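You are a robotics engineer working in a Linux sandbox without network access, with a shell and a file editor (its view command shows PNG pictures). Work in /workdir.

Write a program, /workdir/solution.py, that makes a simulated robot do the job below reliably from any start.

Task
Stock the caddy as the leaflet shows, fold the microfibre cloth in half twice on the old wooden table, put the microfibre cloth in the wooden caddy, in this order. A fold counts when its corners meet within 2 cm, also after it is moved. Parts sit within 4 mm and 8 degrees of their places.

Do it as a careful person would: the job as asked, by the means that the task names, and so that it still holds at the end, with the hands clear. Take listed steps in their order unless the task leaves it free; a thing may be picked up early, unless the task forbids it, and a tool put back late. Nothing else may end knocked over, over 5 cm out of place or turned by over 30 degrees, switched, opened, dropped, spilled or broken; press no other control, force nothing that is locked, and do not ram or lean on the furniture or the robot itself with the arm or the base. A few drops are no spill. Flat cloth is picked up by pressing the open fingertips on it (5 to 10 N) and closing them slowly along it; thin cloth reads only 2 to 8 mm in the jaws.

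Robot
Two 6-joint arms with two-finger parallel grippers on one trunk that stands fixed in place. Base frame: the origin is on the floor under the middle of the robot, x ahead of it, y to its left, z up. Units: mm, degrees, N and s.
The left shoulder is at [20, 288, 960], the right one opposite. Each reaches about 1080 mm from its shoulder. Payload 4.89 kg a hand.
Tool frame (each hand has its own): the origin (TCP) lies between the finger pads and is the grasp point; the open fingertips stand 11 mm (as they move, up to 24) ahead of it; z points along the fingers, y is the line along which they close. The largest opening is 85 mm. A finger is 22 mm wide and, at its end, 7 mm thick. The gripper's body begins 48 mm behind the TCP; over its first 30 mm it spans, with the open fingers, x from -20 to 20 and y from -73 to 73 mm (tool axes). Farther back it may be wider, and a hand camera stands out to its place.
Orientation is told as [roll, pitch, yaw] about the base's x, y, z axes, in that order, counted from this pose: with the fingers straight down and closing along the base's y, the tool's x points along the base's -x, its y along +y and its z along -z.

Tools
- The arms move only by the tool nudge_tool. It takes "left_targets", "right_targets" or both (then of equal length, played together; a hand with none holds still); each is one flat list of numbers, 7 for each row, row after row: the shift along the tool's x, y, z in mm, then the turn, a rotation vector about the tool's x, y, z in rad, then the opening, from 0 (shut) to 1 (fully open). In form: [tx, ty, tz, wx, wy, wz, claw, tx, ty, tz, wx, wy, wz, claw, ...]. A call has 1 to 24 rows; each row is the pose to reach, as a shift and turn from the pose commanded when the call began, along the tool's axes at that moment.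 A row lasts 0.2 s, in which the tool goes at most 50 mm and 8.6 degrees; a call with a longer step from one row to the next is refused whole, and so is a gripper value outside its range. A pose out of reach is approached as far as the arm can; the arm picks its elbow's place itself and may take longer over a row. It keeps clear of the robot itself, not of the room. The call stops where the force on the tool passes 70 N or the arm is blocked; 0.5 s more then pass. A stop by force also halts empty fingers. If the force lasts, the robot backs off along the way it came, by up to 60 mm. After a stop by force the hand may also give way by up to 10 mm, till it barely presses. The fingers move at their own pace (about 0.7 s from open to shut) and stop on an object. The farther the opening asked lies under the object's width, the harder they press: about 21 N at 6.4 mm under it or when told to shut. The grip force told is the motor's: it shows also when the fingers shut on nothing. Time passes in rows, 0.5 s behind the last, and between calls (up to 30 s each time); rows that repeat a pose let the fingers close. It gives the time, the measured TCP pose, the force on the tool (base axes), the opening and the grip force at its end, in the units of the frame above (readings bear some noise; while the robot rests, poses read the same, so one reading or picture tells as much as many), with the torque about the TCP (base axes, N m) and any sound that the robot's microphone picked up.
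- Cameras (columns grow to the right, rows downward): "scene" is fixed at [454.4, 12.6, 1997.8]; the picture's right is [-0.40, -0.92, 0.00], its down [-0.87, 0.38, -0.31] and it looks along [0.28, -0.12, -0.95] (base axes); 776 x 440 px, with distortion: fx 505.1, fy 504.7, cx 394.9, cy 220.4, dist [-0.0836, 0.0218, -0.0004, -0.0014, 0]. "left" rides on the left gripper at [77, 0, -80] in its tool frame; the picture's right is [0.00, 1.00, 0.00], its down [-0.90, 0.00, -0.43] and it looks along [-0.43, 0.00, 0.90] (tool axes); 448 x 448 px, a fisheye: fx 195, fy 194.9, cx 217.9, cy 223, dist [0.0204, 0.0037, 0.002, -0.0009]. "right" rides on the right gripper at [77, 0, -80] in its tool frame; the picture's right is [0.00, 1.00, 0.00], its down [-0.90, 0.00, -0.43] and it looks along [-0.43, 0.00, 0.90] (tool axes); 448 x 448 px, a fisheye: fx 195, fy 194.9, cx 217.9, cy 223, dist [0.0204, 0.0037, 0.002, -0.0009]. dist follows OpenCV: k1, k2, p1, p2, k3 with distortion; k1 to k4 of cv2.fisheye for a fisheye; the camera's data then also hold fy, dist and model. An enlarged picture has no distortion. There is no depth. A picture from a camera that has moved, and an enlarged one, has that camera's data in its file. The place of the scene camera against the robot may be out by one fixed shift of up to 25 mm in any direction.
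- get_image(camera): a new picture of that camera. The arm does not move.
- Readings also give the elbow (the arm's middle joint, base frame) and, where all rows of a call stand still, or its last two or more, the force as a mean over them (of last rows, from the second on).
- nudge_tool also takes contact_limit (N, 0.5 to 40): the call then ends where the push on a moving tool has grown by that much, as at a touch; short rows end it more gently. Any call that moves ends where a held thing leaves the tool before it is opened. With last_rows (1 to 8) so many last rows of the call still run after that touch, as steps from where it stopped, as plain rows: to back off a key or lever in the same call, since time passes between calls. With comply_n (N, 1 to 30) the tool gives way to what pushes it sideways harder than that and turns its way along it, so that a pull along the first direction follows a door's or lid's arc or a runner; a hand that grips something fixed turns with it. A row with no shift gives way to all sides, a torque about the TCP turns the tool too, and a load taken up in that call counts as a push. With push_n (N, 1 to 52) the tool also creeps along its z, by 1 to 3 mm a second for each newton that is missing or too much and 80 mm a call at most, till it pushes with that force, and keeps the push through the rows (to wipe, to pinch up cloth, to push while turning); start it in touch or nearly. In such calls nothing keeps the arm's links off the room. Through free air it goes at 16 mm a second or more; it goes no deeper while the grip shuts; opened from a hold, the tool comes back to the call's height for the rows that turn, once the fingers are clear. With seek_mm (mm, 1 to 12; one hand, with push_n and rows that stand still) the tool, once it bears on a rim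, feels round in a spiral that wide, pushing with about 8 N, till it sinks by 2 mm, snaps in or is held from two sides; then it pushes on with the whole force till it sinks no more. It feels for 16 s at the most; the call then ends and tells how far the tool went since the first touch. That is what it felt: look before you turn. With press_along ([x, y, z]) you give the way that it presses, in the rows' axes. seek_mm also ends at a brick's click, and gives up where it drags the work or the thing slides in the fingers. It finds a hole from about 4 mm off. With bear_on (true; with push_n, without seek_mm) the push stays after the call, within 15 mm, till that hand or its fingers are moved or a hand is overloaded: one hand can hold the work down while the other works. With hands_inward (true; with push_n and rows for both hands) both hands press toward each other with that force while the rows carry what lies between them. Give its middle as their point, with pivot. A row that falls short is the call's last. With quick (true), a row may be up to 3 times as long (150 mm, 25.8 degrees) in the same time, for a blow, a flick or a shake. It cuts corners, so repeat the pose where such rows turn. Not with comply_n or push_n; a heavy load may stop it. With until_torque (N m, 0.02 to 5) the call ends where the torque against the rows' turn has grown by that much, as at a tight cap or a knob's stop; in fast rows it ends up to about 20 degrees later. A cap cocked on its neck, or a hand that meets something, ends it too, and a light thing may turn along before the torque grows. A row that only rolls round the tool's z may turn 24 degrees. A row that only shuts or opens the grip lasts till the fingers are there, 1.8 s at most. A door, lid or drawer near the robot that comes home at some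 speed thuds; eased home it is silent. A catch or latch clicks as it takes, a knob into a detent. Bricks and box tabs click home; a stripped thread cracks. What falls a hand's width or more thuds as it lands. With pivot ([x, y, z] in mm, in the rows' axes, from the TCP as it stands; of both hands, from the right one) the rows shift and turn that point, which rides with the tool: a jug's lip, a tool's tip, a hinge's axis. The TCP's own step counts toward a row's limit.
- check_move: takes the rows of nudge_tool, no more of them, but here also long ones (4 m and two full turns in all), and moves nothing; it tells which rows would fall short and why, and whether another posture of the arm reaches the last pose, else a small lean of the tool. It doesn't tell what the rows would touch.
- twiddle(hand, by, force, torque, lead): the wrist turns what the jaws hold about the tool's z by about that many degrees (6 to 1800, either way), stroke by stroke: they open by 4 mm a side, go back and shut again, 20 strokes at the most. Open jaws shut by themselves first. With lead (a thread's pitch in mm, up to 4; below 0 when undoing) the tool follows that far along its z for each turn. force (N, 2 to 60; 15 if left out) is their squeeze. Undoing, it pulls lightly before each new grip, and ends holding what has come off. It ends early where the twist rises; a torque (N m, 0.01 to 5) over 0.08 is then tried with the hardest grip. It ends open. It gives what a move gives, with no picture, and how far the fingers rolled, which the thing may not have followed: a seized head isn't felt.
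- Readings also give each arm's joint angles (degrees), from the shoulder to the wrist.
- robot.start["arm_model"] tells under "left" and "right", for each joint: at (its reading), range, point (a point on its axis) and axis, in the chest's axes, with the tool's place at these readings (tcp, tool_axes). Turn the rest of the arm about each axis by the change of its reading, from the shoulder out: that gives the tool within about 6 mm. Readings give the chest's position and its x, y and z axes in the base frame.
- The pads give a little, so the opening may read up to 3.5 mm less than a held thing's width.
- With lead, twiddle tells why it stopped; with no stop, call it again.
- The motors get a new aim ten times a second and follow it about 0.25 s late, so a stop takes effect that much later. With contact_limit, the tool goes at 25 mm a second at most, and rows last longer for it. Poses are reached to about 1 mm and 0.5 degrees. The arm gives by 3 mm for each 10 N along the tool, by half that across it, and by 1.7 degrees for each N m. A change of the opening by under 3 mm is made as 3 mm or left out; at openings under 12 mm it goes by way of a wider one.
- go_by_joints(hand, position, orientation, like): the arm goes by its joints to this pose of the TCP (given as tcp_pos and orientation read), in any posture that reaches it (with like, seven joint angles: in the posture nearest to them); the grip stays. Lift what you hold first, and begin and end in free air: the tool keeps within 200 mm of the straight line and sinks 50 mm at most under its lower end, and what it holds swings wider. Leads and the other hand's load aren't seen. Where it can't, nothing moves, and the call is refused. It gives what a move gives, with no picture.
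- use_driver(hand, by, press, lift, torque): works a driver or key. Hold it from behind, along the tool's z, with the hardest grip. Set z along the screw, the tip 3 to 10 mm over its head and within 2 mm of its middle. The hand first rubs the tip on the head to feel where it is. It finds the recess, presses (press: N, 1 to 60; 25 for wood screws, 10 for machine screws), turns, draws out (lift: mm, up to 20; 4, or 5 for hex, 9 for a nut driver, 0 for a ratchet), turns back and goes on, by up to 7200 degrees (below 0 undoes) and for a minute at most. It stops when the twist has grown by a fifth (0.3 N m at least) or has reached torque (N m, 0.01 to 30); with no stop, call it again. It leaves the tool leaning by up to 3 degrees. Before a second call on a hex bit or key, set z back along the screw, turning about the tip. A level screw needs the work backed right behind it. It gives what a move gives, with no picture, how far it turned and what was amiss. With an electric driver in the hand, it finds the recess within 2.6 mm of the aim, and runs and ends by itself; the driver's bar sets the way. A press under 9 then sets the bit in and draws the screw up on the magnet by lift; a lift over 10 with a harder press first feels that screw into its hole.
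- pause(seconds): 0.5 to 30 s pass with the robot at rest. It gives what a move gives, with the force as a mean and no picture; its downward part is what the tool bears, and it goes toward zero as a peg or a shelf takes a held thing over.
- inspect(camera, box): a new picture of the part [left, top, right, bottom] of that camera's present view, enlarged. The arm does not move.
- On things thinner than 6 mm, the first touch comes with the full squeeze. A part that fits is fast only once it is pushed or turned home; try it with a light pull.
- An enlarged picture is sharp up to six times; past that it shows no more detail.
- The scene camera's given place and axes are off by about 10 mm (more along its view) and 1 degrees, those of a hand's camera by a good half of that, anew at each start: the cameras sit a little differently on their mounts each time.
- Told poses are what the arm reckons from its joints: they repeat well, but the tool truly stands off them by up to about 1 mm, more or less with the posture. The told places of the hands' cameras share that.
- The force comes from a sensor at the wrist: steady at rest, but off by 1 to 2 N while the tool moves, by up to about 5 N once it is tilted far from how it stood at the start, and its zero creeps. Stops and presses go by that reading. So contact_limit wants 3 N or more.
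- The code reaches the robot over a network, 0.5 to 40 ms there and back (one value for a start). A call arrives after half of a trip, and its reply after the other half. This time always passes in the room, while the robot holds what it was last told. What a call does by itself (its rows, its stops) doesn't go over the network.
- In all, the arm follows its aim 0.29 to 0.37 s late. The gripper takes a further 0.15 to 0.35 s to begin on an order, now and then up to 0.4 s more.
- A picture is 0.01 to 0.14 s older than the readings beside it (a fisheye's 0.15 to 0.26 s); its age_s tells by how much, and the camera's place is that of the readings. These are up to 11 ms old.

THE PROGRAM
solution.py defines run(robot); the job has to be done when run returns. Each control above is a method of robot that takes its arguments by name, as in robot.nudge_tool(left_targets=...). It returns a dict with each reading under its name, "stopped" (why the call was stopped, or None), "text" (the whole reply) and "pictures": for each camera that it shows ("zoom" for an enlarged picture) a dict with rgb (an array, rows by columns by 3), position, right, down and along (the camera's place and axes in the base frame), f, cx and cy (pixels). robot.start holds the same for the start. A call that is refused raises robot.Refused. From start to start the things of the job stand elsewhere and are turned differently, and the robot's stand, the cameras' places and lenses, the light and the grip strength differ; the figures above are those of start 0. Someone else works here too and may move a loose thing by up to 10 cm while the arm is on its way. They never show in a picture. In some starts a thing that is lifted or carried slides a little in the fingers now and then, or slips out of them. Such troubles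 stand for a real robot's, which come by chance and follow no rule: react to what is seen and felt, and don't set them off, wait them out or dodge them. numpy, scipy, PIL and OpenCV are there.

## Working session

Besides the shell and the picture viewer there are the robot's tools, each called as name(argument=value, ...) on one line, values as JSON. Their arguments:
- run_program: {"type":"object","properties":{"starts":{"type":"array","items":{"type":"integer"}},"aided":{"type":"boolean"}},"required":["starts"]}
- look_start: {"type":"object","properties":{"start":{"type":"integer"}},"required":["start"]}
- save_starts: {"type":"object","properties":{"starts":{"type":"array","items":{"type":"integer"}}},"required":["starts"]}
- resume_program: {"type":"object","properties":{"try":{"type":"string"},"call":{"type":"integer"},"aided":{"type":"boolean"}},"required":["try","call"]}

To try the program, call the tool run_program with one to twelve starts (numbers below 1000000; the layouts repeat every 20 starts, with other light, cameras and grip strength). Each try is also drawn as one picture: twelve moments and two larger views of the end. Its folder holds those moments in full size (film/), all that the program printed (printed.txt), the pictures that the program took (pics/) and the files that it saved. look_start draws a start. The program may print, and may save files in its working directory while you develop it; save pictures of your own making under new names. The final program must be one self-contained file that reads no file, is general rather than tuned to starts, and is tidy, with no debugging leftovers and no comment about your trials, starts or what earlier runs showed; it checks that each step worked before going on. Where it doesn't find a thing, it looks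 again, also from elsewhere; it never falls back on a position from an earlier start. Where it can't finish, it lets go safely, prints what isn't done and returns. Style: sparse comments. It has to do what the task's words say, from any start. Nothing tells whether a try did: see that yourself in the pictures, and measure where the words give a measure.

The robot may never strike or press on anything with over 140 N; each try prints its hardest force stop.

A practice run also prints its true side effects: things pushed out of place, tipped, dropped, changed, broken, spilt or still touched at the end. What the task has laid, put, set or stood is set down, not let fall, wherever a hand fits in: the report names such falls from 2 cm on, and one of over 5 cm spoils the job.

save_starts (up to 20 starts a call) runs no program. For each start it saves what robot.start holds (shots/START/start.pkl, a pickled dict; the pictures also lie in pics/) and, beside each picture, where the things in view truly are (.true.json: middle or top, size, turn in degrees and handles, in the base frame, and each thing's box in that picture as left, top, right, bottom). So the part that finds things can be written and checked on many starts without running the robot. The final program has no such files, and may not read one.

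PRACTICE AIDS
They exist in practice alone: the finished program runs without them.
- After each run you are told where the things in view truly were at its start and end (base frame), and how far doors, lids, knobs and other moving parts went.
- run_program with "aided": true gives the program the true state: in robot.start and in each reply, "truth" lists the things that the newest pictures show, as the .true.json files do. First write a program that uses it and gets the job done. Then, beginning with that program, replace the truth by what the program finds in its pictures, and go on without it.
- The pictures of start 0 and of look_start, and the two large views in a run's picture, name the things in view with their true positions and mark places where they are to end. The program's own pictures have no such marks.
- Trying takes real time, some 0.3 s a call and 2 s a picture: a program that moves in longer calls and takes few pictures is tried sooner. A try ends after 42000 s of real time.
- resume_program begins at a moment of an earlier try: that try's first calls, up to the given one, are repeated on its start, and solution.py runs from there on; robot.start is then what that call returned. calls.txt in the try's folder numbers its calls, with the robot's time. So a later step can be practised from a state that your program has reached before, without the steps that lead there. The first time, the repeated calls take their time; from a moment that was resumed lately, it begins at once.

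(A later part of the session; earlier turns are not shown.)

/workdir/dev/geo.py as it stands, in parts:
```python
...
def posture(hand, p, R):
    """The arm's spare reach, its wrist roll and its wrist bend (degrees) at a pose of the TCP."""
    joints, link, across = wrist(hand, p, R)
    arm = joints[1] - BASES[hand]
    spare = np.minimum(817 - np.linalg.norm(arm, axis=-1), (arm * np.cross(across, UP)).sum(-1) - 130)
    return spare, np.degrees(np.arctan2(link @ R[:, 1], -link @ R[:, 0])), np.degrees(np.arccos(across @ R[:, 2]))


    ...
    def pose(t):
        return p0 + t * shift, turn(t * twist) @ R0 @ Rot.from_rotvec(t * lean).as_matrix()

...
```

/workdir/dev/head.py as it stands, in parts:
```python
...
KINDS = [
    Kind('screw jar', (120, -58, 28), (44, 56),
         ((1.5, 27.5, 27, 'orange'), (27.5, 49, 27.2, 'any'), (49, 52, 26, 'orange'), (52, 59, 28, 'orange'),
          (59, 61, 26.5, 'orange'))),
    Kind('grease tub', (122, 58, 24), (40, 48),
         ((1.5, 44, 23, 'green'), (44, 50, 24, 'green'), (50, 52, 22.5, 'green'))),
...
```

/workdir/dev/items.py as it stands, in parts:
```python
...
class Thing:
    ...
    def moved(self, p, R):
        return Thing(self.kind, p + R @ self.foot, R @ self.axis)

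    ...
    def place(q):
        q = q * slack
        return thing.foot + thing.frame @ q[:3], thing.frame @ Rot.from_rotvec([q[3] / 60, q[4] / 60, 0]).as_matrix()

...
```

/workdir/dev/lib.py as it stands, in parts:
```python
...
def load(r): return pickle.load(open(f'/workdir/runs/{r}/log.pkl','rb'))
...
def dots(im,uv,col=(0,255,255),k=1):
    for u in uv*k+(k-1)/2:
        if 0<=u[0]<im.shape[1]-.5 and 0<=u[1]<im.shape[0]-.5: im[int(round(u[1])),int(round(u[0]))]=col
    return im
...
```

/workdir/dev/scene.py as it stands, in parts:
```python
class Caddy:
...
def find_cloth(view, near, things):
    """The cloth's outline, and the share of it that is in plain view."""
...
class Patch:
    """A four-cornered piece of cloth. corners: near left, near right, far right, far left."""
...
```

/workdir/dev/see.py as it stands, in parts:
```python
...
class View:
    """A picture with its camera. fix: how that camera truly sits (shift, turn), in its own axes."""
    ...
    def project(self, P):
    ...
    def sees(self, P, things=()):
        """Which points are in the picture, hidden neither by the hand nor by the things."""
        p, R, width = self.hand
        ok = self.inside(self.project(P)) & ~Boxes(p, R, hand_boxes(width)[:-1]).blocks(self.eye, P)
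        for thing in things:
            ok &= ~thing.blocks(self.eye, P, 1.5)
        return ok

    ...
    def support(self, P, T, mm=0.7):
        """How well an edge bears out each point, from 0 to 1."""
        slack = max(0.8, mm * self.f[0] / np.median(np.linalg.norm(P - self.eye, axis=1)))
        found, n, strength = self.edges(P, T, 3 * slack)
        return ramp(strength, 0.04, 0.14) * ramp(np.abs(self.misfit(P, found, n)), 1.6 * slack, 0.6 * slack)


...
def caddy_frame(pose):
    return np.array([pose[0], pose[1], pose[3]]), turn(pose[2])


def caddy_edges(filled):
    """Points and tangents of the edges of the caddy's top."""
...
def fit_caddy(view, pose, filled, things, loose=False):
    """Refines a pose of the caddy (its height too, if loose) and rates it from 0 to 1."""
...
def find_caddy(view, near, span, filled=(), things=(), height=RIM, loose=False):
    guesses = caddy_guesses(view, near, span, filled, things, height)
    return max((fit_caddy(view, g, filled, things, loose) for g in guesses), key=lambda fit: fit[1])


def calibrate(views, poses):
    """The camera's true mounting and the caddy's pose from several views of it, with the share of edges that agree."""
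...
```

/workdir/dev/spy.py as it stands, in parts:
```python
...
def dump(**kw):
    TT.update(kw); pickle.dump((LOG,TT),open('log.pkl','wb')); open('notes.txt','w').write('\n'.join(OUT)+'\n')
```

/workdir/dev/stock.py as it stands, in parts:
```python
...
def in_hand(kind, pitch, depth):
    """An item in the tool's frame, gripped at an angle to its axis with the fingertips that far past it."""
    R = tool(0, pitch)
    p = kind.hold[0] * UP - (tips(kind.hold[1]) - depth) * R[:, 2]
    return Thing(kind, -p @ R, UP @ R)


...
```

```bash
cd /workdir && for s in 374 366; do echo == $s; awk '{printf "%s:%s:%s ", $1,$2,substr($4,1,1)}' runs/040_start$s/calls.txt; echo; python - <<E
import json,glob
for f in sorted(glob.glob('/workdir/runs/040_start$s/pics/*_right.json')):
    j=json.load(open(f)); print(f.split('/')[-1][:3],[round(v) for v in j['position']],end='; ')
print()
E
done; for r in runs/02[689]_start* runs/040_start*; do echo -n "${r#runs/}:$(wc -l < $r/calls.txt) "; done
```

```text
== 374
1:2.6:n 2:5.0:n 3:5.0:g 4:7.6:n 5:7.6:g 6:10.8:n 7:10.9:g 8:13.9:n 9:13.9:g 10:19.3:n 11:21.7:n 12:21.7:g 13:25.7:n 14:25.7:g 15:42.4:n 16:42.4:g 17:45.9:n 18:46.0:g 19:47.1:n 20:48.9:n 21:50.7:n 22:50.7:i 23:59.9:n 24:59.9:g 25:59.9:i 26:65.2:n 27:65.2:g 28:65.3:i 29:66.9:n 30:69.7:n 31:71.6:n 32:73.2:n 33:79.0:n 34:79.0:g 35:83.0:n 36:83.0:g 37:84.9:n 38:86.6:n 39:88.3:n 40:88.4:i 41:97.3:n 42:97.4:g 43:97.4:i 44:107.7:n 45:107.8:g 46:107.8:i 47:109.4:n 48:112.1:n 49:114.1:n 50:115.7:n 51:119.9:n 52:119.9:g 53:121.4:n 54:121.4:g 55:123.3:n 56:125.9:n 57:127.9:n 58:128.0:i 59:137.2:n 60:137.2:g 61:137.3:i 62:147.2:n 63:148.0:n 64:148.0:g 65:148.1:i 66:149.6:n 67:152.4:n 68:154.4:n 69:155.6:n 70:159.3:n 71:159.3:g 72:161.2:n 73:161.3:g 74:162.4:n 75:165.7:n 76:167.6:n 77:167.7:i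 78:177.3:n 79:177.4:g 80:177.4:i 81:179.1:n 82:181.8:n 83:183.8:n 84:185.2:n 85:189.8:n 86:189.8:g 87:192.0:n 88:192.0:g 89:194.0:n 90:196.0:n 91:197.8:n 92:197.8:i 93:208.4:n 94:208.4:g 95:208.5:i 96:212.0:n 97:212.0:g 98:212.1:i 99:213.7:n 100:215.3:n 101:216.9:n 102:229.4:n 103:231.4:n 104:232.4:n 105:236.6:n 106:236.6:g 107:238.5:n 108:238.6:g 109:239.7:n 110:243.2:n 111:245.2:n 112:245.2:i 113:254.7:n 114:254.7:g 115:254.8:i 116:265.3:n 117:265.3:g 118:266.1:i 119:268.9:n 120:268.9:g 121:269.7:i 122:272.0:n 123:273.1:n 124:274.7:n 125:274.7:g 126:275.5:i 127:277.9:n 128:279.4:n 129:281.0:n 130:281.1:g 131:281.1:i 132:283.4:n 133:285.5:n 134:287.1:n 135:287.1:g 136:287.1:i 137:289.5:n 138:291.6:n 139:293.2:n 140:293.2:g 141:294.1:i 142:296.4:n 143:297.8:n 144:299.4:n 145:299.4:g 146:300.2:i 147:302.6:n 148:304.4:n 149:306.3:n 150:314.5:n 151:316.7:n 152:317.9:n 153:321.3:n 154:321.4:g 155:324.2:n 156:324.2:g 157:329.4:n 158:329.4:g 159:332.2:n 160:332.3:g 161:341.9:n 162:344.5:n 163:344.5:g 164:348.7:n 165:348.7:g 166:350.8:n 167:354.5:n 168:354.5:g 169:355.9:n 170:359.6:n 171:359.6:g 172:361.1:n 173:364.9:n 174:364.9:g 175:369.8:n 176:369.8:g 177:371.7:n 178:373.8:n 179:375.6:n 180:388.6:n 181:392.2:n 182:392.2:g 183:392.3:i 184:393.9:n 185:395.6:n 186:397.6:n 187:399.4:n 188:399.4:g 189:404.6:n 190:404.6:g 191:410.1:n 192:410.1:g 193:412.4:n 194:413.9:n 195:415.7:n 196:423.4:n 197:428.1:n 198:428.1:g 199:428.2:i 200:434.5:n 201:434.5:g 202:435.6:i 203:437.4:n 204:440.2:n 205:442.0:n 206:443.4:n 207:445.0:n 208:445.0:g 209:447.0:n 210:447.0:g 211:448.9:n 212:448.9:g 213:451.0:n 214:451.0:g 215:453.0:n 216:453.0:g 217:458.8:n 218:458.8:g 219:462.0:n 220:462.1:g 221:464.9:n 222:465.7:n 
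000 [460, -335, 1084]; 004 [690, -249, 1169]; 006 [792, -350, 1050]; 009 [773, -260, 1070]; 011 [724, -219, 1040]; 015 [773, -118, 1040]; 018 [644, -79, 1110]; 021 [605, -366, 983]; 023 [604, -366, 915]; 031 [704, -278, 934]; 035 [780, -243, 934]; 044 [536, -393, 988]; 046 [536, -393, 908]; 054 [665, -331, 931]; 058 [798, -172, 936]; 066 [535, -495, 988]; 069 [534, -494, 971]; 077 [658, -372, 944]; 082 [755, -233, 970]; 090 [786, -455, 990]; 092 [786, -454, 962]; 100 [744, -300, 946]; 108 [933, -348, 956]; 110 [932, -349, 940]; 117 [806, -247, 952]; 120 [776, -230, 968]; 130 [680, -406, 993]; 132 [681, -407, 968]; 139 [681, -237, 944]; 143 [732, -54, 946]; 146 [741, -55, 946]; 151 [744, -54, 968]; 157 [748, -51, 978]; 162 [747, -52, 976]; 167 [748, -50, 972]; 173 [747, -51, 986]; 183 [709, -235, 1058]; 185 [820, -304, 1060]; 187 [689, -374, 1089]; 190 [739, -484, 1090]; 193 [757, -156, 1015]; 195 [759, -156, 942]; 199 [772, -196, 1016]; 202 [788, -168, 1019]; 205 [762, -158, 1023]; 208 [762, -158, 937]; 215 [636, -174, 901]; 221 [636, -172, 1015]; 223 [567, -176, 947]; 225 [567, -176, 840]; 232 [744, -112, 956]; 235 [782, -53, 971]; 243 [792, -42, 1057]; 245 [792, -44, 1057]; 247 [791, -46, 1058]; 249 [790, -46, 1060]; 251 [790, -50, 1060]; 253 [719, -399, 1165]; 256 [726, -25, 1160]; 
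== 366
1:2.9:n 2:5.2:n 3:5.2:g 4:7.8:n 5:7.8:g 6:11.1:n 7:11.1:g 8:14.2:n 9:14.2:g 10:19.6:n 11:22.1:n 12:22.1:g 13:26.2:n 14:26.2:g 15:43.8:n 16:45.0:n 17:45.0:g 18:48.6:n 19:48.6:g 20:49.9:n 21:51.8:n 22:53.6:n 23:53.6:i 24:62.9:n 25:62.9:g 26:63.7:i 27:73.5:n 28:74.5:n 29:74.5:g 30:74.6:i 31:76.3:n 32:79.0:n 33:81.1:n 34:82.7:n 35:86.5:n 36:86.5:g 37:90.6:n 38:90.6:g 39:91.8:n 40:93.6:n 41:95.4:n 42:95.4:i 43:98.2:n 44:100.3:n 45:101.7:n 46:103.4:n 47:103.4:g 48:106.5:n 49:106.5:g 50:111.0:n 51:111.0:g 52:114.8:n 53:114.8:g 54:116.7:n 55:118.5:n 56:120.3:n 57:120.3:i 58:129.0:n 59:129.0:g 60:129.8:i 61:135.5:n 62:135.5:g 63:135.5:i 64:137.2:n 65:139.0:n 66:142.3:n 67:144.3:n 68:146.0:n 69:150.3:n 70:150.4:g 71:152.7:n 72:152.7:g 73:154.7:n 74:157.4:n 75:159.3:n 76:159.3:i 77:168.3:n 78:168.3:g 79:169.8:i 80:178.3:n 81:178.3:g 82:179.2:i 83:184.6:n 84:184.6:g 85:185.4:i 86:187.1:n 87:189.8:n 88:191.9:n 89:193.2:n 90:196.4:n 91:196.4:g 92:199.3:n 93:199.3:g 94:201.4:n 95:204.7:n 96:206.6:n 97:206.6:i 98:216.4:n 99:218.9:n 100:218.9:g 101:219.0:i 102:220.7:n 103:223.4:n 104:225.5:n 105:226.9:n 106:229.9:n 107:230.0:g 108:232.2:n 109:232.2:g 110:234.1:n 111:236.2:n 112:238.1:n 113:238.1:i 114:247.7:n 115:247.7:g 116:247.8:i 117:256.6:n 118:256.6:g 119:256.7:i 120:258.3:n 121:261.0:n 122:263.1:n 123:264.1:n 124:267.8:n 125:267.8:g 126:269.7:n 127:269.7:g 128:270.9:n 129:274.5:n 130:276.5:n 131:276.5:i 132:286.6:n 133:286.6:g 134:286.6:i 135:295.2:n 136:298.5:n 137:298.5:g 138:299.4:i 139:301.9:n 140:301.9:g 141:302.7:i 142:305.0:n 143:306.2:n 144:308.2:n 145:309.5:n 146:309.5:g 147:317.8:n 148:321.3:n 149:321.3:g 150:322.8:n 151:326.9:n 152:327.8:n 153:333.2:n 154:334.1:n 155:334.1:g 156:337.2:n 157:337.2:g 158:342.9:n 159:343.7:n 160:346.6:n 161:346.6:g 162:349.7:n 163:349.7:g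 164:356.1:n 165:356.9:n 166:359.8:n 167:359.8:g 168:362.9:n 169:362.9:g 170:369.5:n 171:370.4:n 172:373.4:n 173:373.4:g 174:376.3:n 175:376.3:g 176:386.1:n 177:387.6:n 178:387.6:g 179:392.9:n 180:393.0:g 181:395.0:n 182:396.9:n 183:399.1:n 184:409.3:n 185:414.0:n 186:414.0:g 187:415.0:i 188:416.7:n 189:418.5:n 190:420.6:n 191:422.5:n 192:422.5:g 193:426.8:n 194:426.8:g 195:432.4:n 196:432.4:g 197:434.9:n 198:436.5:n 199:438.4:n 200:446.0:n 201:450.8:n 202:450.8:g 203:450.9:i 204:457.5:n 205:457.5:g 206:458.6:i 207:460.7:n 208:460.7:g 209:461.7:i 210:464.1:n 211:464.1:g 212:465.1:i 213:467.3:n 214:467.3:g 215:468.4:i 216:470.2:n 217:470.2:g 218:471.2:i 219:473.1:n 220:473.1:g 221:474.1:i 222:476.1:n 223:476.1:g 224:477.1:i 225:478.8:n 226:478.8:g 227:479.8:i 228:481.7:n 229:481.7:g 230:482.9:i 231:484.6:n 232:484.6:g 233:485.6:i 234:487.3:n 235:487.3:g 236:488.3:i 237:490.0:n 238:490.1:g 239:490.9:i 240:492.7:n 241:492.7:g 242:493.6:i 243:495.4:n 244:495.4:g 245:496.3:i 246:498.0:n 247:498.1:g 248:499.0:i 249:500.8:n 250:500.8:g 251:501.7:i 252:503.5:n 253:503.5:g 254:504.4:i 255:511.1:n 256:513.1:n 257:514.6:n 258:516.9:n 259:516.9:g 260:520.7:n 261:520.7:g 262:525.7:n 263:525.7:g 264:528.6:n 265:528.6:g 266:534.3:n 267:534.3:g 268:537.2:n 269:541.4:n 270:544.5:n 271:546.5:n 272:546.5:g 273:551.8:n 274:554.7:n 275:556.1:n 276:557.4:n 277:560.3:n 278:561.1:n 279:563.6:n 280:565.5:n 281:566.9:n 282:569.8:n 283:571.9:n 284:571.9:g 285:576.5:n 286:579.7:n 287:581.8:n 288:583.9:n 289:583.9:g 290:588.9:n 291:591.4:n 292:594.3:n 293:596.1:n 294:597.8:n 295:599.1:n 296:601.2:n 297:603.6:n 298:605.5:n 299:607.0:n 300:610.0:n 301:613.7:n 302:613.7:g 303:618.2:n 304:621.5:n 305:623.4:n 306:625.5:n 307:625.5:g 308:632.0:n 309:634.5:n 310:636.0:n 311:639.5:n 312:639.5:g 313:641.4:n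 314:642.9:n 315:642.9:g 316:644.8:n 317:644.8:g 318:647.7:n 319:649.1:n 320:649.1:g 321:653.4:n 322:655.0:n 323:656.7:n 324:660.3:n 325:663.8:n 326:663.8:g 
000 [543, -398, 1088]; 004 [690, -250, 1170]; 006 [783, -355, 1050]; 009 [764, -266, 1071]; 011 [713, -227, 1040]; 015 [765, -125, 1040]; 018 [634, -85, 1110]; 022 [462, -323, 981]; 024 [461, -323, 914]; 032 [596, -290, 934]; 037 [774, -209, 934]; 046 [667, -336, 989]; 048 [667, -335, 908]; 060 [709, -329, 1090]; 062 [760, -440, 1089]; 065 [728, -405, 982]; 067 [729, -404, 909]; 075 [758, -272, 932]; 078 [813, -193, 931]; 088 [530, -503, 989]; 090 [532, -504, 970]; 098 [653, -396, 938]; 102 [776, -346, 970]; 105 [788, -261, 968]; 113 [930, -408, 992]; 115 [930, -407, 961]; 124 [733, -305, 945]; 132 [736, -466, 991]; 134 [735, -466, 977]; 141 [850, -328, 962]; 144 [809, -220, 1012]; 152 [616, -445, 994]; 154 [616, -444, 968]; 161 [670, -294, 946]; 166 [722, -69, 947]; 169 [728, -64, 947]; 175 [732, -59, 995]; 179 [807, -138, 1014]; 185 [709, -109, 1090]; 188 [758, -221, 1089]; 192 [735, -146, 1090]; 194 [783, -258, 1090]; 199 [751, -185, 1090]; 201 [799, -296, 1090]; 205 [750, -223, 1089]; 208 [799, -333, 1090]; 211 [830, -130, 987]; 213 [830, -130, 915]; 220 [563, -182, 855]; 227 [563, -183, 962]; 229 [555, -184, 946]; 231 [555, -183, 841]; 238 [731, -117, 954]; 241 [769, -59, 971]; 244 [770, -59, 1001]; 247 [769, -60, 1032]; 250 [769, -60, 1055]; 254 [770, -60, 1056]; 257 [770, -60, 1055]; 260 [770, -60, 1056]; 263 [770, -60, 1056]; 266 [770, -60, 1056]; 269 [770, -60, 1054]; 272 [770, -60, 1055]; 275 [770, -60, 1055]; 278 [770, -60, 1055]; 282 [770, -60, 1055]; 285 [770, -60, 1055]; 288 [769, -59, 1055]; 291 [769, -59, 1055]; 297 [791, -89, 1051]; 299 [783, -195, 1090]; 302 [696, -239, 1059]; 304 [806, -310, 1059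]; 306 [679, 86, 1160]; 311 [516, 132, 859]; 324 [643, 144, 1159]; 329 [694, 46, 863]; 343 [584, 156, 1163]; 349 [683, 47, 868]; 354 [468, -310, 1055]; 357 [517, -310, 910]; 359 [618, -309, 902]; 362 [719, -309, 879]; 369 [672, -181, 1165]; 
026_start300:202 026_start301:192 026_start302:193 026_start303:192 026_start304:190 026_start305:194 026_start306:191 026_start307:199 026_start308:184 026_start309:188 026_start314:188 026_start319:198 028_start320:195 028_start321:187 028_start322:194 028_start323:191 028_start330:187 028_start331:196 028_start332:187 028_start333:190 028_start335:186 028_start336:188 028_start337:190 028_start338:197 029_start324:186 029_start325:191 029_start326:193 029_start327:196 029_start328:185 029_start329:189 029_start334:188 029_start339:203 029_start341:200 029_start347:194 029_start354:190 029_start355:186 040_start360:195 040_start361:187 040_start362:194 040_start363:193 040_start364:187 040_start365:195 040_start366:326 040_start367:200 040_start368:189 040_start369:189 040_start374:222 040_start379:200 
```

```bash
cd /workdir && ls runs/040_start374/pics | grep png | tr '\n' ' '; python - <<'E'
import cv2,numpy as np,glob
def sheet(run,names,cols,out,w=330):
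    ims=[]
    for n in names:
        f=glob.glob(f'runs/{run}/pics/{n:03d}_*.png')[0]
        im=cv2.resize(cv2.imread(f),(w,w),interpolation=cv2.INTER_AREA); cv2.putText(im,f.split('/')[-1][:-4],(4,18),0,.6,(0,255,255),2); ims.append(im)
    while len(ims)%cols: ims.append(ims[0]*0)
    cv2.imwrite(out,np.vstack([np.hstack(ims[i:i+cols]) for i in range(0,len(ims),cols)]))
sheet('040_start374',[132,136,139,140,143,144,146,147,151,152,157,158,162,163,168,174,183,185,195,208],5,'pics/m.png',310)
E
```

```text
000_left.png 000_right.png 000_scene.png 004_right.png 006_right.png 009_right.png 011_right.png 015_right.png 018_right.png 021_right.png 023_right.png 028_zoom.png 031_right.png 032_zoom.png 035_right.png 036_zoom.png 044_right.png 046_right.png 051_zoom.png 054_right.png 055_zoom.png 058_right.png 059_zoom.png 066_right.png 069_right.png 074_zoom.png 077_right.png 078_zoom.png 082_right.png 083_zoom.png 090_right.png 092_right.png 097_zoom.png 100_right.png 101_zoom.png 108_right.png 110_right.png 114_zoom.png 117_right.png 118_zoom.png 120_right.png 121_zoom.png 130_right.png 132_right.png 137_zoom.png 139_right.png 140_zoom.png 143_right.png 144_zoom.png 146_right.png 147_zoom.png 151_right.png 152_zoom.png 157_right.png 158_zoom.png 162_right.png 163_zoom.png 167_right.png 168_zoom.png 173_right.png 174_zoom.png 183_right.png 185_right.png 187_right.png 190_right.png 193_right.png 195_right.png 199_right.png 202_right.png 205_right.png 208_right.png 215_right.png 216_zoom.png 221_right.png 223_right.png 225_right.png 232_right.png 233_zoom.png 235_right.png 236_zoom.png 243_right.png 245_right.png 247_right.png 249_right.png 251_right.png 253_right.png 256_right.png Traceback (most recent call last):
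  File "<stdin>", line 9, in <module>
  File "<stdin>", line 5, in sheet
IndexError: list index out of range
```

View /workdir/pics/m.png

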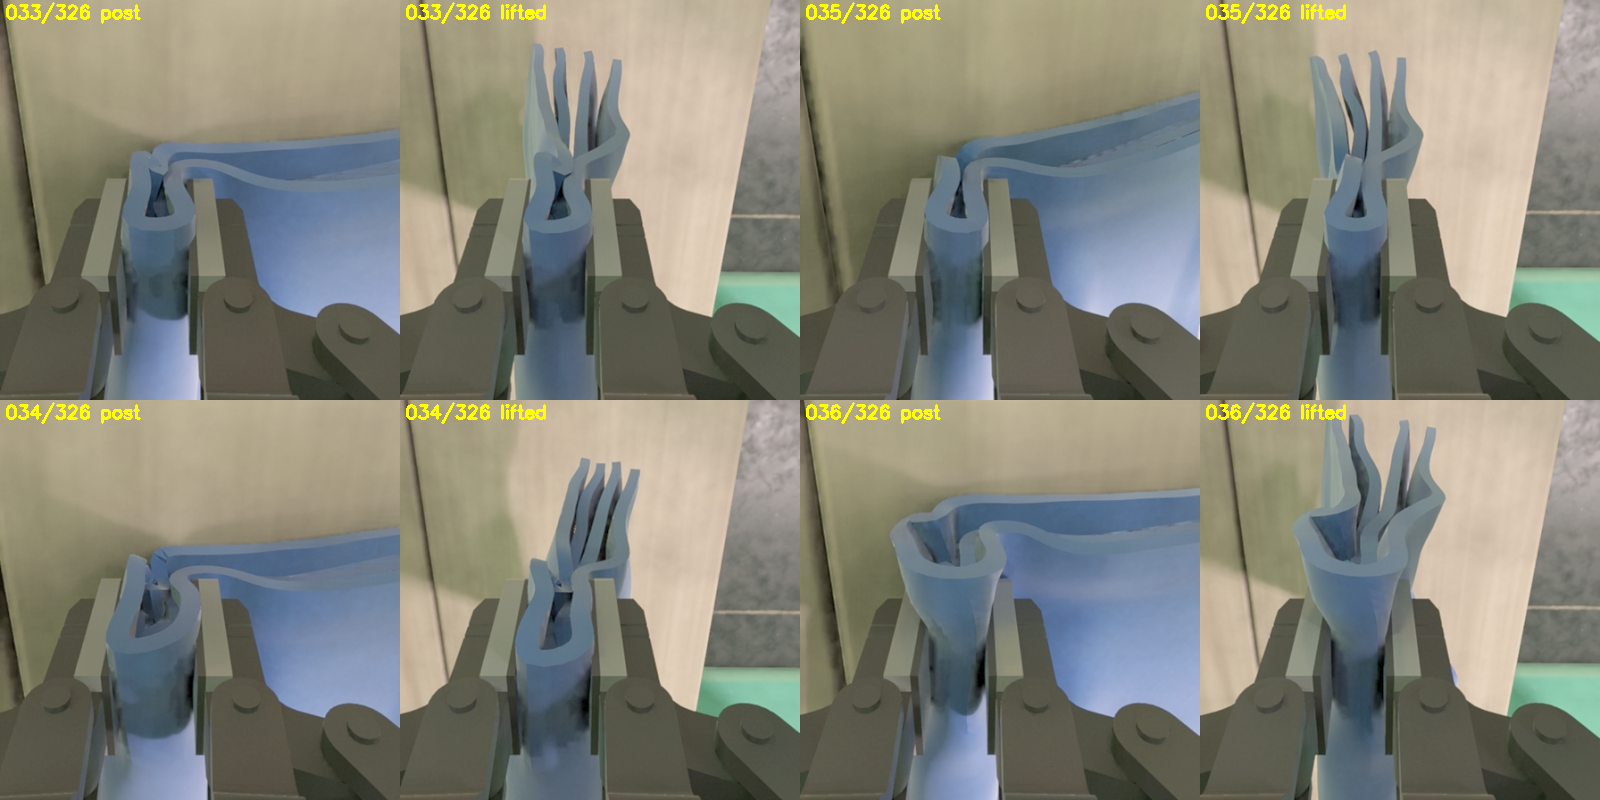

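```bash
cd /workdir && cat > dev/sh.py <<'E'
"""python dev/sh.py RUN cols width n1 n2 ... -> pics/m.png"""
import cv2,numpy as np,glob,sys
run,cols,w=sys.argv[1],int(sys.argv[2]),int(sys.argv[3]); ims=[]
for n in sys.argv[4:]:
    for f in glob.glob(f'/workdir/runs/{run}/pics/{int(n):03d}_*.png')[:1]:
        im=cv2.resize(cv2.imread(f),(w,w),interpolation=cv2.INTER_AREA); cv2.putText(im,f.split('/')[-1][:-4],(4,18),0,.6,(0,255,255),2); ims.append(im)
while len(ims)%cols: ims.append(ims[0]*0)
cv2.imwrite('/workdir/pics/m.png',np.vstack([np.hstack(ims[i:i+cols]) for i in range(0,len(ims),cols)]))
E
python dev/sh.py 040_start374 5 320 132 137 139 140 143 144 146 147 151 152 157 158 162 163 168 174 183 185 195 208
```

```text
(no output)
```

View /workdir/pics/m.png

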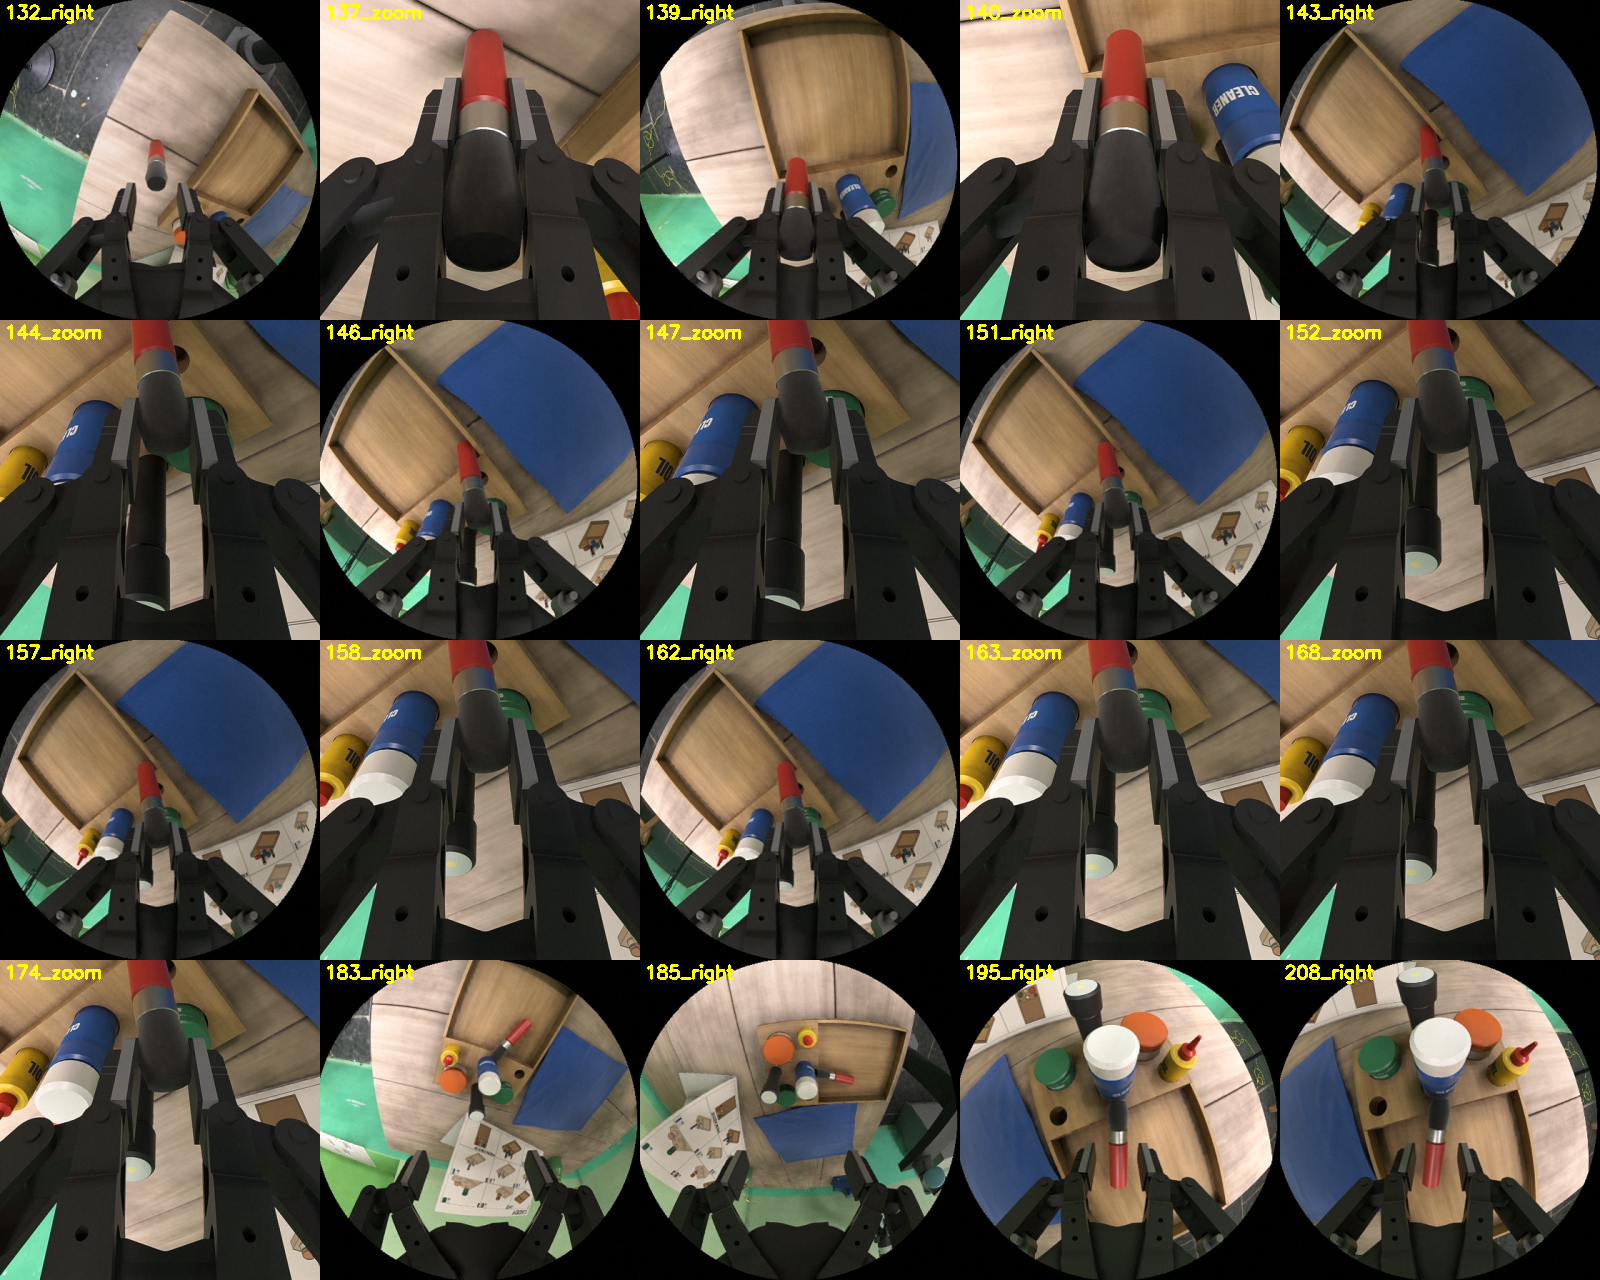

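```bash
cd /workdir && ls runs/040_start366/pics | grep png | tr '\n' ' ' | cut -c400-; python dev/sh.py 040_start366 5 320 158 159 161 162 166 167 169 170 175 179 185 213 220 221 231 238 239 241 242 244 245 251 292 297 299
```

```text
90_right.png 095_zoom.png 098_right.png 099_zoom.png 102_right.png 103_zoom.png 105_right.png 106_zoom.png 113_right.png 115_right.png 120_zoom.png 124_right.png 125_zoom.png 132_right.png 134_right.png 138_zoom.png 141_right.png 142_zoom.png 144_right.png 145_zoom.png 152_right.png 154_right.png 159_zoom.png 161_right.png 162_zoom.png 166_right.png 167_zoom.png 169_right.png 170_zoom.png 175_right.png 179_right.png 185_right.png 188_right.png 192_right.png 194_right.png 199_right.png 201_right.png 205_right.png 208_right.png 211_right.png 213_right.png 220_right.png 221_zoom.png 227_right.png 229_right.png 231_right.png 238_right.png 239_zoom.png 241_right.png 242_zoom.png 244_right.png 245_zoom.png 247_right.png 248_zoom.png 250_right.png 251_zoom.png 254_right.png 255_zoom.png 257_right.png 258_zoom.png 260_right.png 261_zoom.png 263_right.png 264_zoom.png 266_right.png 267_zoom.png 269_right.png 270_zoom.png 272_right.png 273_zoom.png 275_right.png 276_zoom.png 278_right.png 279_zoom.png 282_right.png 283_zoom.png 285_right.png 286_zoom.png 288_right.png 289_zoom.png 291_right.png 292_zoom.png 297_right.png 299_right.png 302_right.png 304_right.png 306_right.png 311_right.png 324_right.png 329_right.png 343_right.png 349_right.png 354_right.png 357_right.png 359_right.png 362_right.png 369_right.png 
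```

View /workdir/pics/m.png

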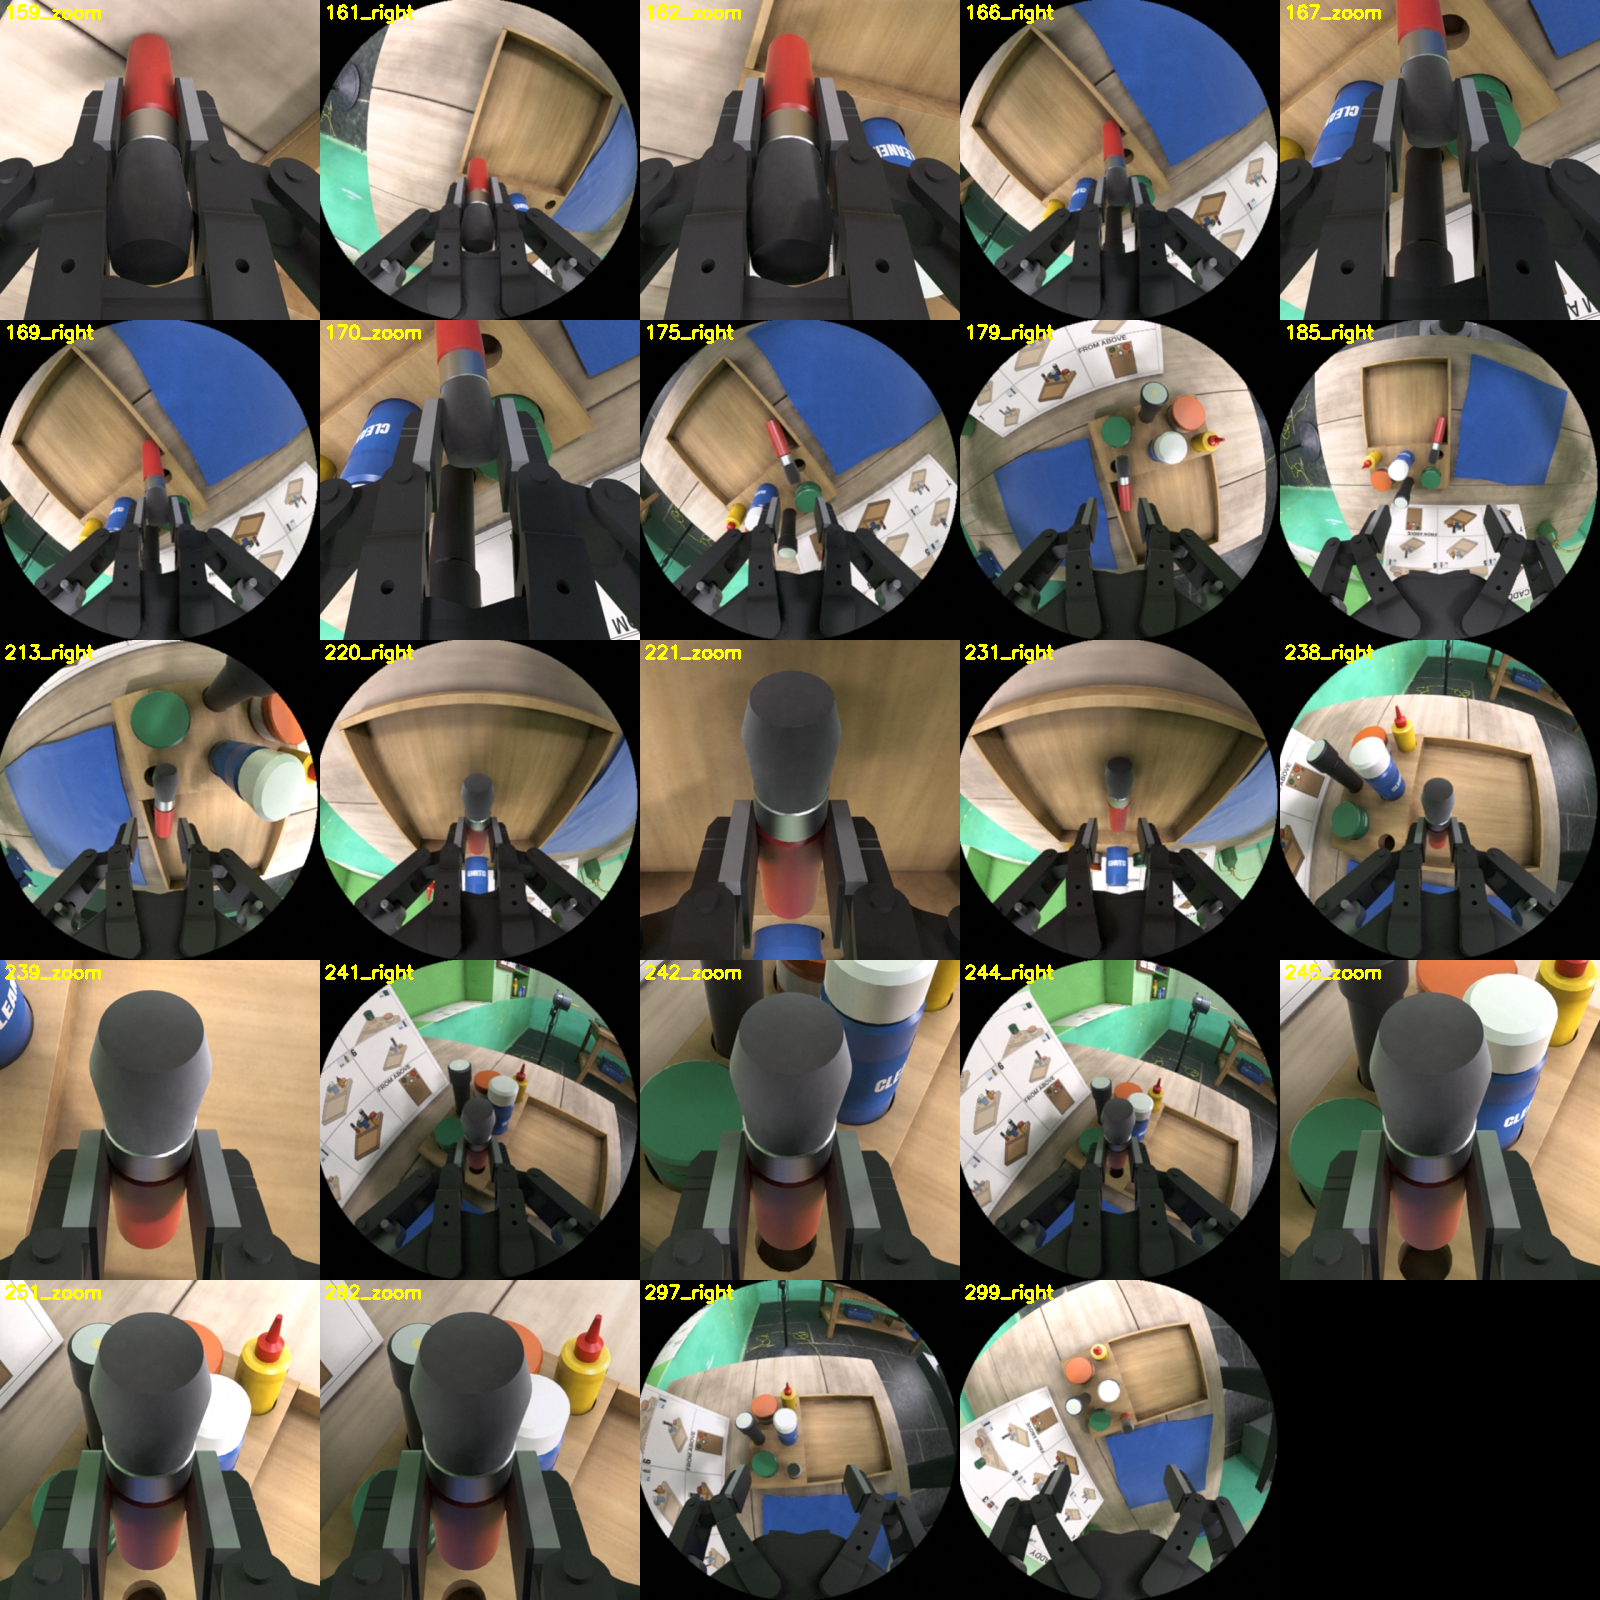

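```bash
cd /workdir
cat > dev/off.py <<'E'
"""Offline access to the pictures of a run of the final build."""
import os,json,glob
os.environ['PARTS']='head geo see items scene body bench stock fold'
exec(open('/workdir/dev/lib.py').read())
def note(*a,**k): print('  ',*a,*[getattr(v,'middle',v) for v in k.values()])
def pic(run,n,cam=None):
    f=[g for g in sorted(glob.glob(f'/workdir/runs/{run}/pics/{n:03d}_*.json')) if n or 'right' in g][0]
    j={k:(np.array(v) if isinstance(v,list) and k!='dist' else v) for k,v in json.load(open(f)).items()}
    j['rgb']=cv2.imread(f[:-4]+'png')[...,::-1].copy(); return j
LR=np.array([[0,1,0],[-0.9015,0,-0.4328],[-0.4328,0,0.9015]]).T
def hand(j):
    A=Rot.from_matrix(np.array([j['right'],j['down'],j['along']]).T).as_matrix(); R=A@LR.T
    return j['position']-R@[77,0,-80],R
def view(run,n,fix=np.zeros(6),w=85,of=None):
    j=pic(run,n); return View(j,fix,(*hand(pic(run,of) if of else j),w))
def survey(run):
    ns=sorted(int(os.path.basename(f)[:3]) for f in glob.glob(f'/workdir/runs/{run}/pics/*_right.json'))[1:7]
    views=[view(run,n) for n in ns]; pose,_=find_caddy(views[0],(690,-250,1170),300,loose=True)
    poses=[find_caddy(v,pose,30,height=pose[3],loose=True)[0] for v in views]
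    return calibrate(views,poses)
E
cat > /tmp/a.py <<'E'
exec(open('/workdir/dev/off.py').read())
for run,ns in (('040_start374',(215,221,223,225,232,235,243,245,247,249,251,253,256)),('040_start366',(231,238,241,244,291,297,299,302))):
    for n in ns:
        p,R=hand(pic(run,n)); e=Rot.from_matrix(R@np.diag([-1.,1,-1])).as_euler('xyz',degrees=True)
        print(run,n,p.round(),e.round(),'spare/roll/bend',np.round(posture('right',p,R)))
E
python /tmp/a.py; python dev/sh.py 040_start374 5 320 215 221 225 232 235 243 245 251 253 256; python - <<'E'
import pickle,glob
f=glob.glob('/workdir/shots/*/start.pkl')[0]; s=pickle.load(open(f,'rb'))
for j in (s['arm_model']['right'] if isinstance(s['arm_model']['right'],list) else [s['arm_model']['right']]): print(j)
E
```

```text
040_start374 215 [ 692. -173.  805.] [ 0. 13.  0.] spare/roll/bend [186.   9.  88.]
040_start374 221 [ 690. -172.  917.] [ 0. 15. -0.] spare/roll/bend [154.   9.  87.]
040_start374 223 [ 674. -176.  916.] [ -0. -30.  -0.] spare/roll/bend [317.  11.  96.]
040_start374 225 [ 674. -176.  809.] [ -0. -30.  -0.] spare/roll/bend [317.  11.  96.]
040_start374 232 [ 743. -110.  845.] [-0. 43. 97.] spare/roll/bend [102. -64. 130.]
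040_start374 235 [799. -80. 864.] [ -1.  60. 119.] spare/roll/bend [107. -90. 150.]
040_start374 243 [791. -49. 946.] [ 2. 47. 98.] spare/roll/bend [ -1. -60. 133.]
040_start374 245 [791. -50. 947.] [ 2. 47. 98.] spare/roll/bend [ -1. -60. 132.]
040_start374 247 [790. -50. 948.] [ 1. 46. 97.] spare/roll/bend [ -1. -59. 132.]
040_start374 249 [789. -50. 949.] [ 1. 46. 96.] spare/roll/bend [ -1. -59. 131.]
040_start374 251 [788. -53. 949.] [ 1. 45. 96.] spare/roll/bend [ -1. -58. 130.]
040_start374 253 [ 796. -400. 1085.] [ 0. -0. -0.] spare/roll/bend [94. -9. 90.]
040_start374 256 [ 812.  -21. 1091.] [ 4. -7. -0.] spare/roll/bend [23. 19. 89.]
040_start366 231 [ 662. -182.  810.] [ -0. -30.   1.] spare/roll/bend [302.  10.  96.]
040_start366 238 [ 730. -115.  843.] [ 0. 43. 97.] spare/roll/bend [117. -65. 130.]
040_start366 241 [785. -87. 864.] [ -0.  60. 120.] spare/roll/bend [122. -90. 150.]
040_start366 244 [785. -86. 894.] [ -0.  60. 120.] spare/roll/bend [120. -90. 150.]
040_start366 291 [785. -86. 949.] [ -0.  60. 120.] spare/roll/bend [114. -90. 150.]
040_start366 297 [791. -87. 940.] [-0. 43. 86.] spare/roll/bend [  0. -52. 127.]
040_start366 299 [ 810. -124. 1010.] [ 0.  0. 70.] spare/roll/bend [ 62. -58.  90.]
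040_start366 302 [ 790. -205. 1010.] [ -0. -20.  20.] spare/roll/bend [196. -14.  85.]
{'at': [-17.64, 10.44, 0.0, 86.56, 97.04, 90.01, -17.59], 'range': [[-170.0, 170.0], [-95.0, 112.0], [0.0, 0.0], [2.0, 164.0], [-66.0, 273.0], [-170.0, 170.0], [-175.0, 175.0]], 'point': [[60.0, -420.0, 0.0], [101.8, -288.5, 0.0], [101.8, -288.5, 0.0], [135.5, -436.7, 418.0], [506.3, -554.6, 370.2], [544.8, -433.5, 370.2], [640.1, -463.9, 270.3]], 'axis': [[0.0, 0.0, 1.0], [0.3031, 0.953, 0.0], [0.0, 0.0, 0.0], [0.3031, 0.953, 0.0], [-0.3031, -0.953, 0.0], [-0.953, 0.3031, -0.0008], [0.0006, -0.0004, -1.0]], 'slides': [False, False, False, False, False, False, False], 'tcp': [640.2, -464.0, 128.3], 'tool_axes': [[-1.0, 0.0008, -0.0007], [0.0008, 1.0, -0.0004], [0.0006, -0.0004, -1.0]]}
```

View /workdir/pics/m.png

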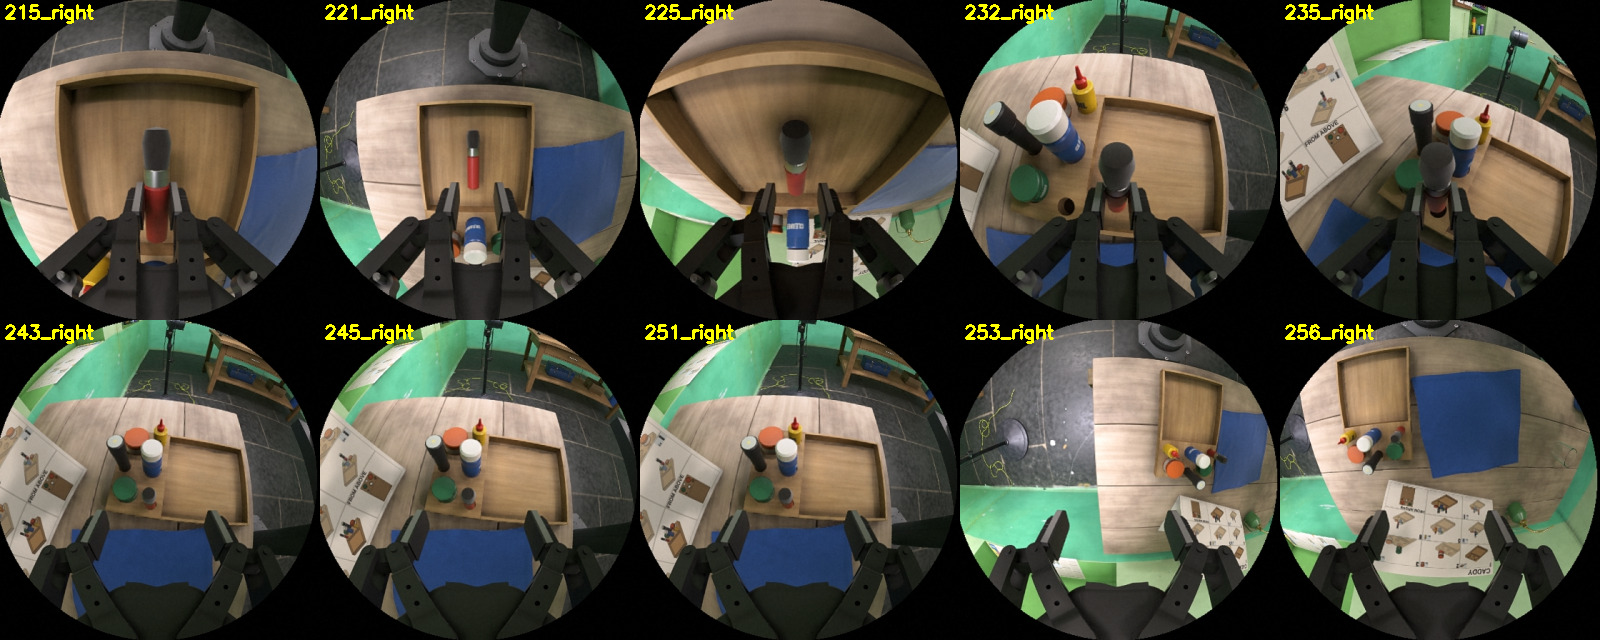

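```bash
cd /workdir && cat > /tmp/b.py <<'E'
exec(open('/workdir/dev/off.py').read())
F={}
for run in ('040_start366','040_start374'):
    F[run]=survey(run); print(run,F[run])
pickle.dump(F,open('/tmp/F.pkl','wb'))
run='040_start366'; fix=F[run][0]; pose=np.array([727.,-177,0,780.3]); filled=KINDS[:5]; brush=KINDS[5]
held=in_hand(brush,-60,5)
ims=[]
for n in (227,238,241,244,247,250,291):
    v=view(run,n,fix,22 if n>230 else 30); h=[held.moved(*v.hand[:2])] if n>230 else []
    pose2,r=fit_caddy(v,pose,filled,[*map(Caddy(pose).seated,filled),*h]); print(n,pose2,round(r,2))
    if n==227: pose=pose2
    P,T=caddy_edges(filled); o,R=caddy_frame(pose2); W=o+P@R.T; ok=v.sees(W,[*map(Caddy(pose).seated,filled),*h]); s=v.support(W[ok],(T@R.T)[ok],.7)
    im=cv2.resize(v.rgb,None,fx=2,fy=2,interpolation=cv2.INTER_CUBIC); dots(im,v.project(W[ok][s>.5]),(0,255,0),2); dots(im,v.project(W[ok][s<=.5]),(255,0,255),2)
    if n in (241,291): ims.append(im[100:750,150:850])
sheet(ims,2,'/workdir/pics/m.png')
run='040_start374'; fix=F[run][0]; v=view(run,256,fix); c=Caddy([736,-175,0,780])
for things in ([*map(c.seated,KINDS)],):
    o,plain=find_cloth(v,np.array([796,116,750.]),things); P=Patch(o); print(plain,P.middle,P.sides,P.corners)
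E
python /tmp/b.py
```

```text
040_start366 (array([-2.56,  1.11, -4.59,  0.  ,  0.  ,  0.  ]), array([ 722.65, -185.89,    2.61,  780.21]), np.float64(0.8316326530612245))
040_start374 (array([ 0.02, -4.53,  1.83, -0.01, -0.01, -0.  ]), array([ 733.19, -181.98,    2.48,  780.08]), np.float64(0.858843537414966))
227 [ 726.38 -180.02    0.46  780.3 ] 0.8
238 [ 726.25 -179.38    0.59  780.3 ] 0.84
241 [ 725.83 -179.24    0.24  780.3 ] 0.56
244 [ 726.25 -179.3     0.23  780.3 ] 0.57
247 [ 726.13 -179.54    0.24  780.3 ] 0.57
250 [ 726.2  -179.37    0.23  780.3 ] 0.58
291 [ 726.39 -179.31    0.15  780.3 ] 0.59
1.0 [792.35 118.44 758.  ] [317.71 316.76 315.56 316.05] [[605.86 246.71 758.  ]
 [667.29 -65.   758.  ]
 [979.    -8.71 758.  ]
 [917.25 300.75 758.  ]]
```

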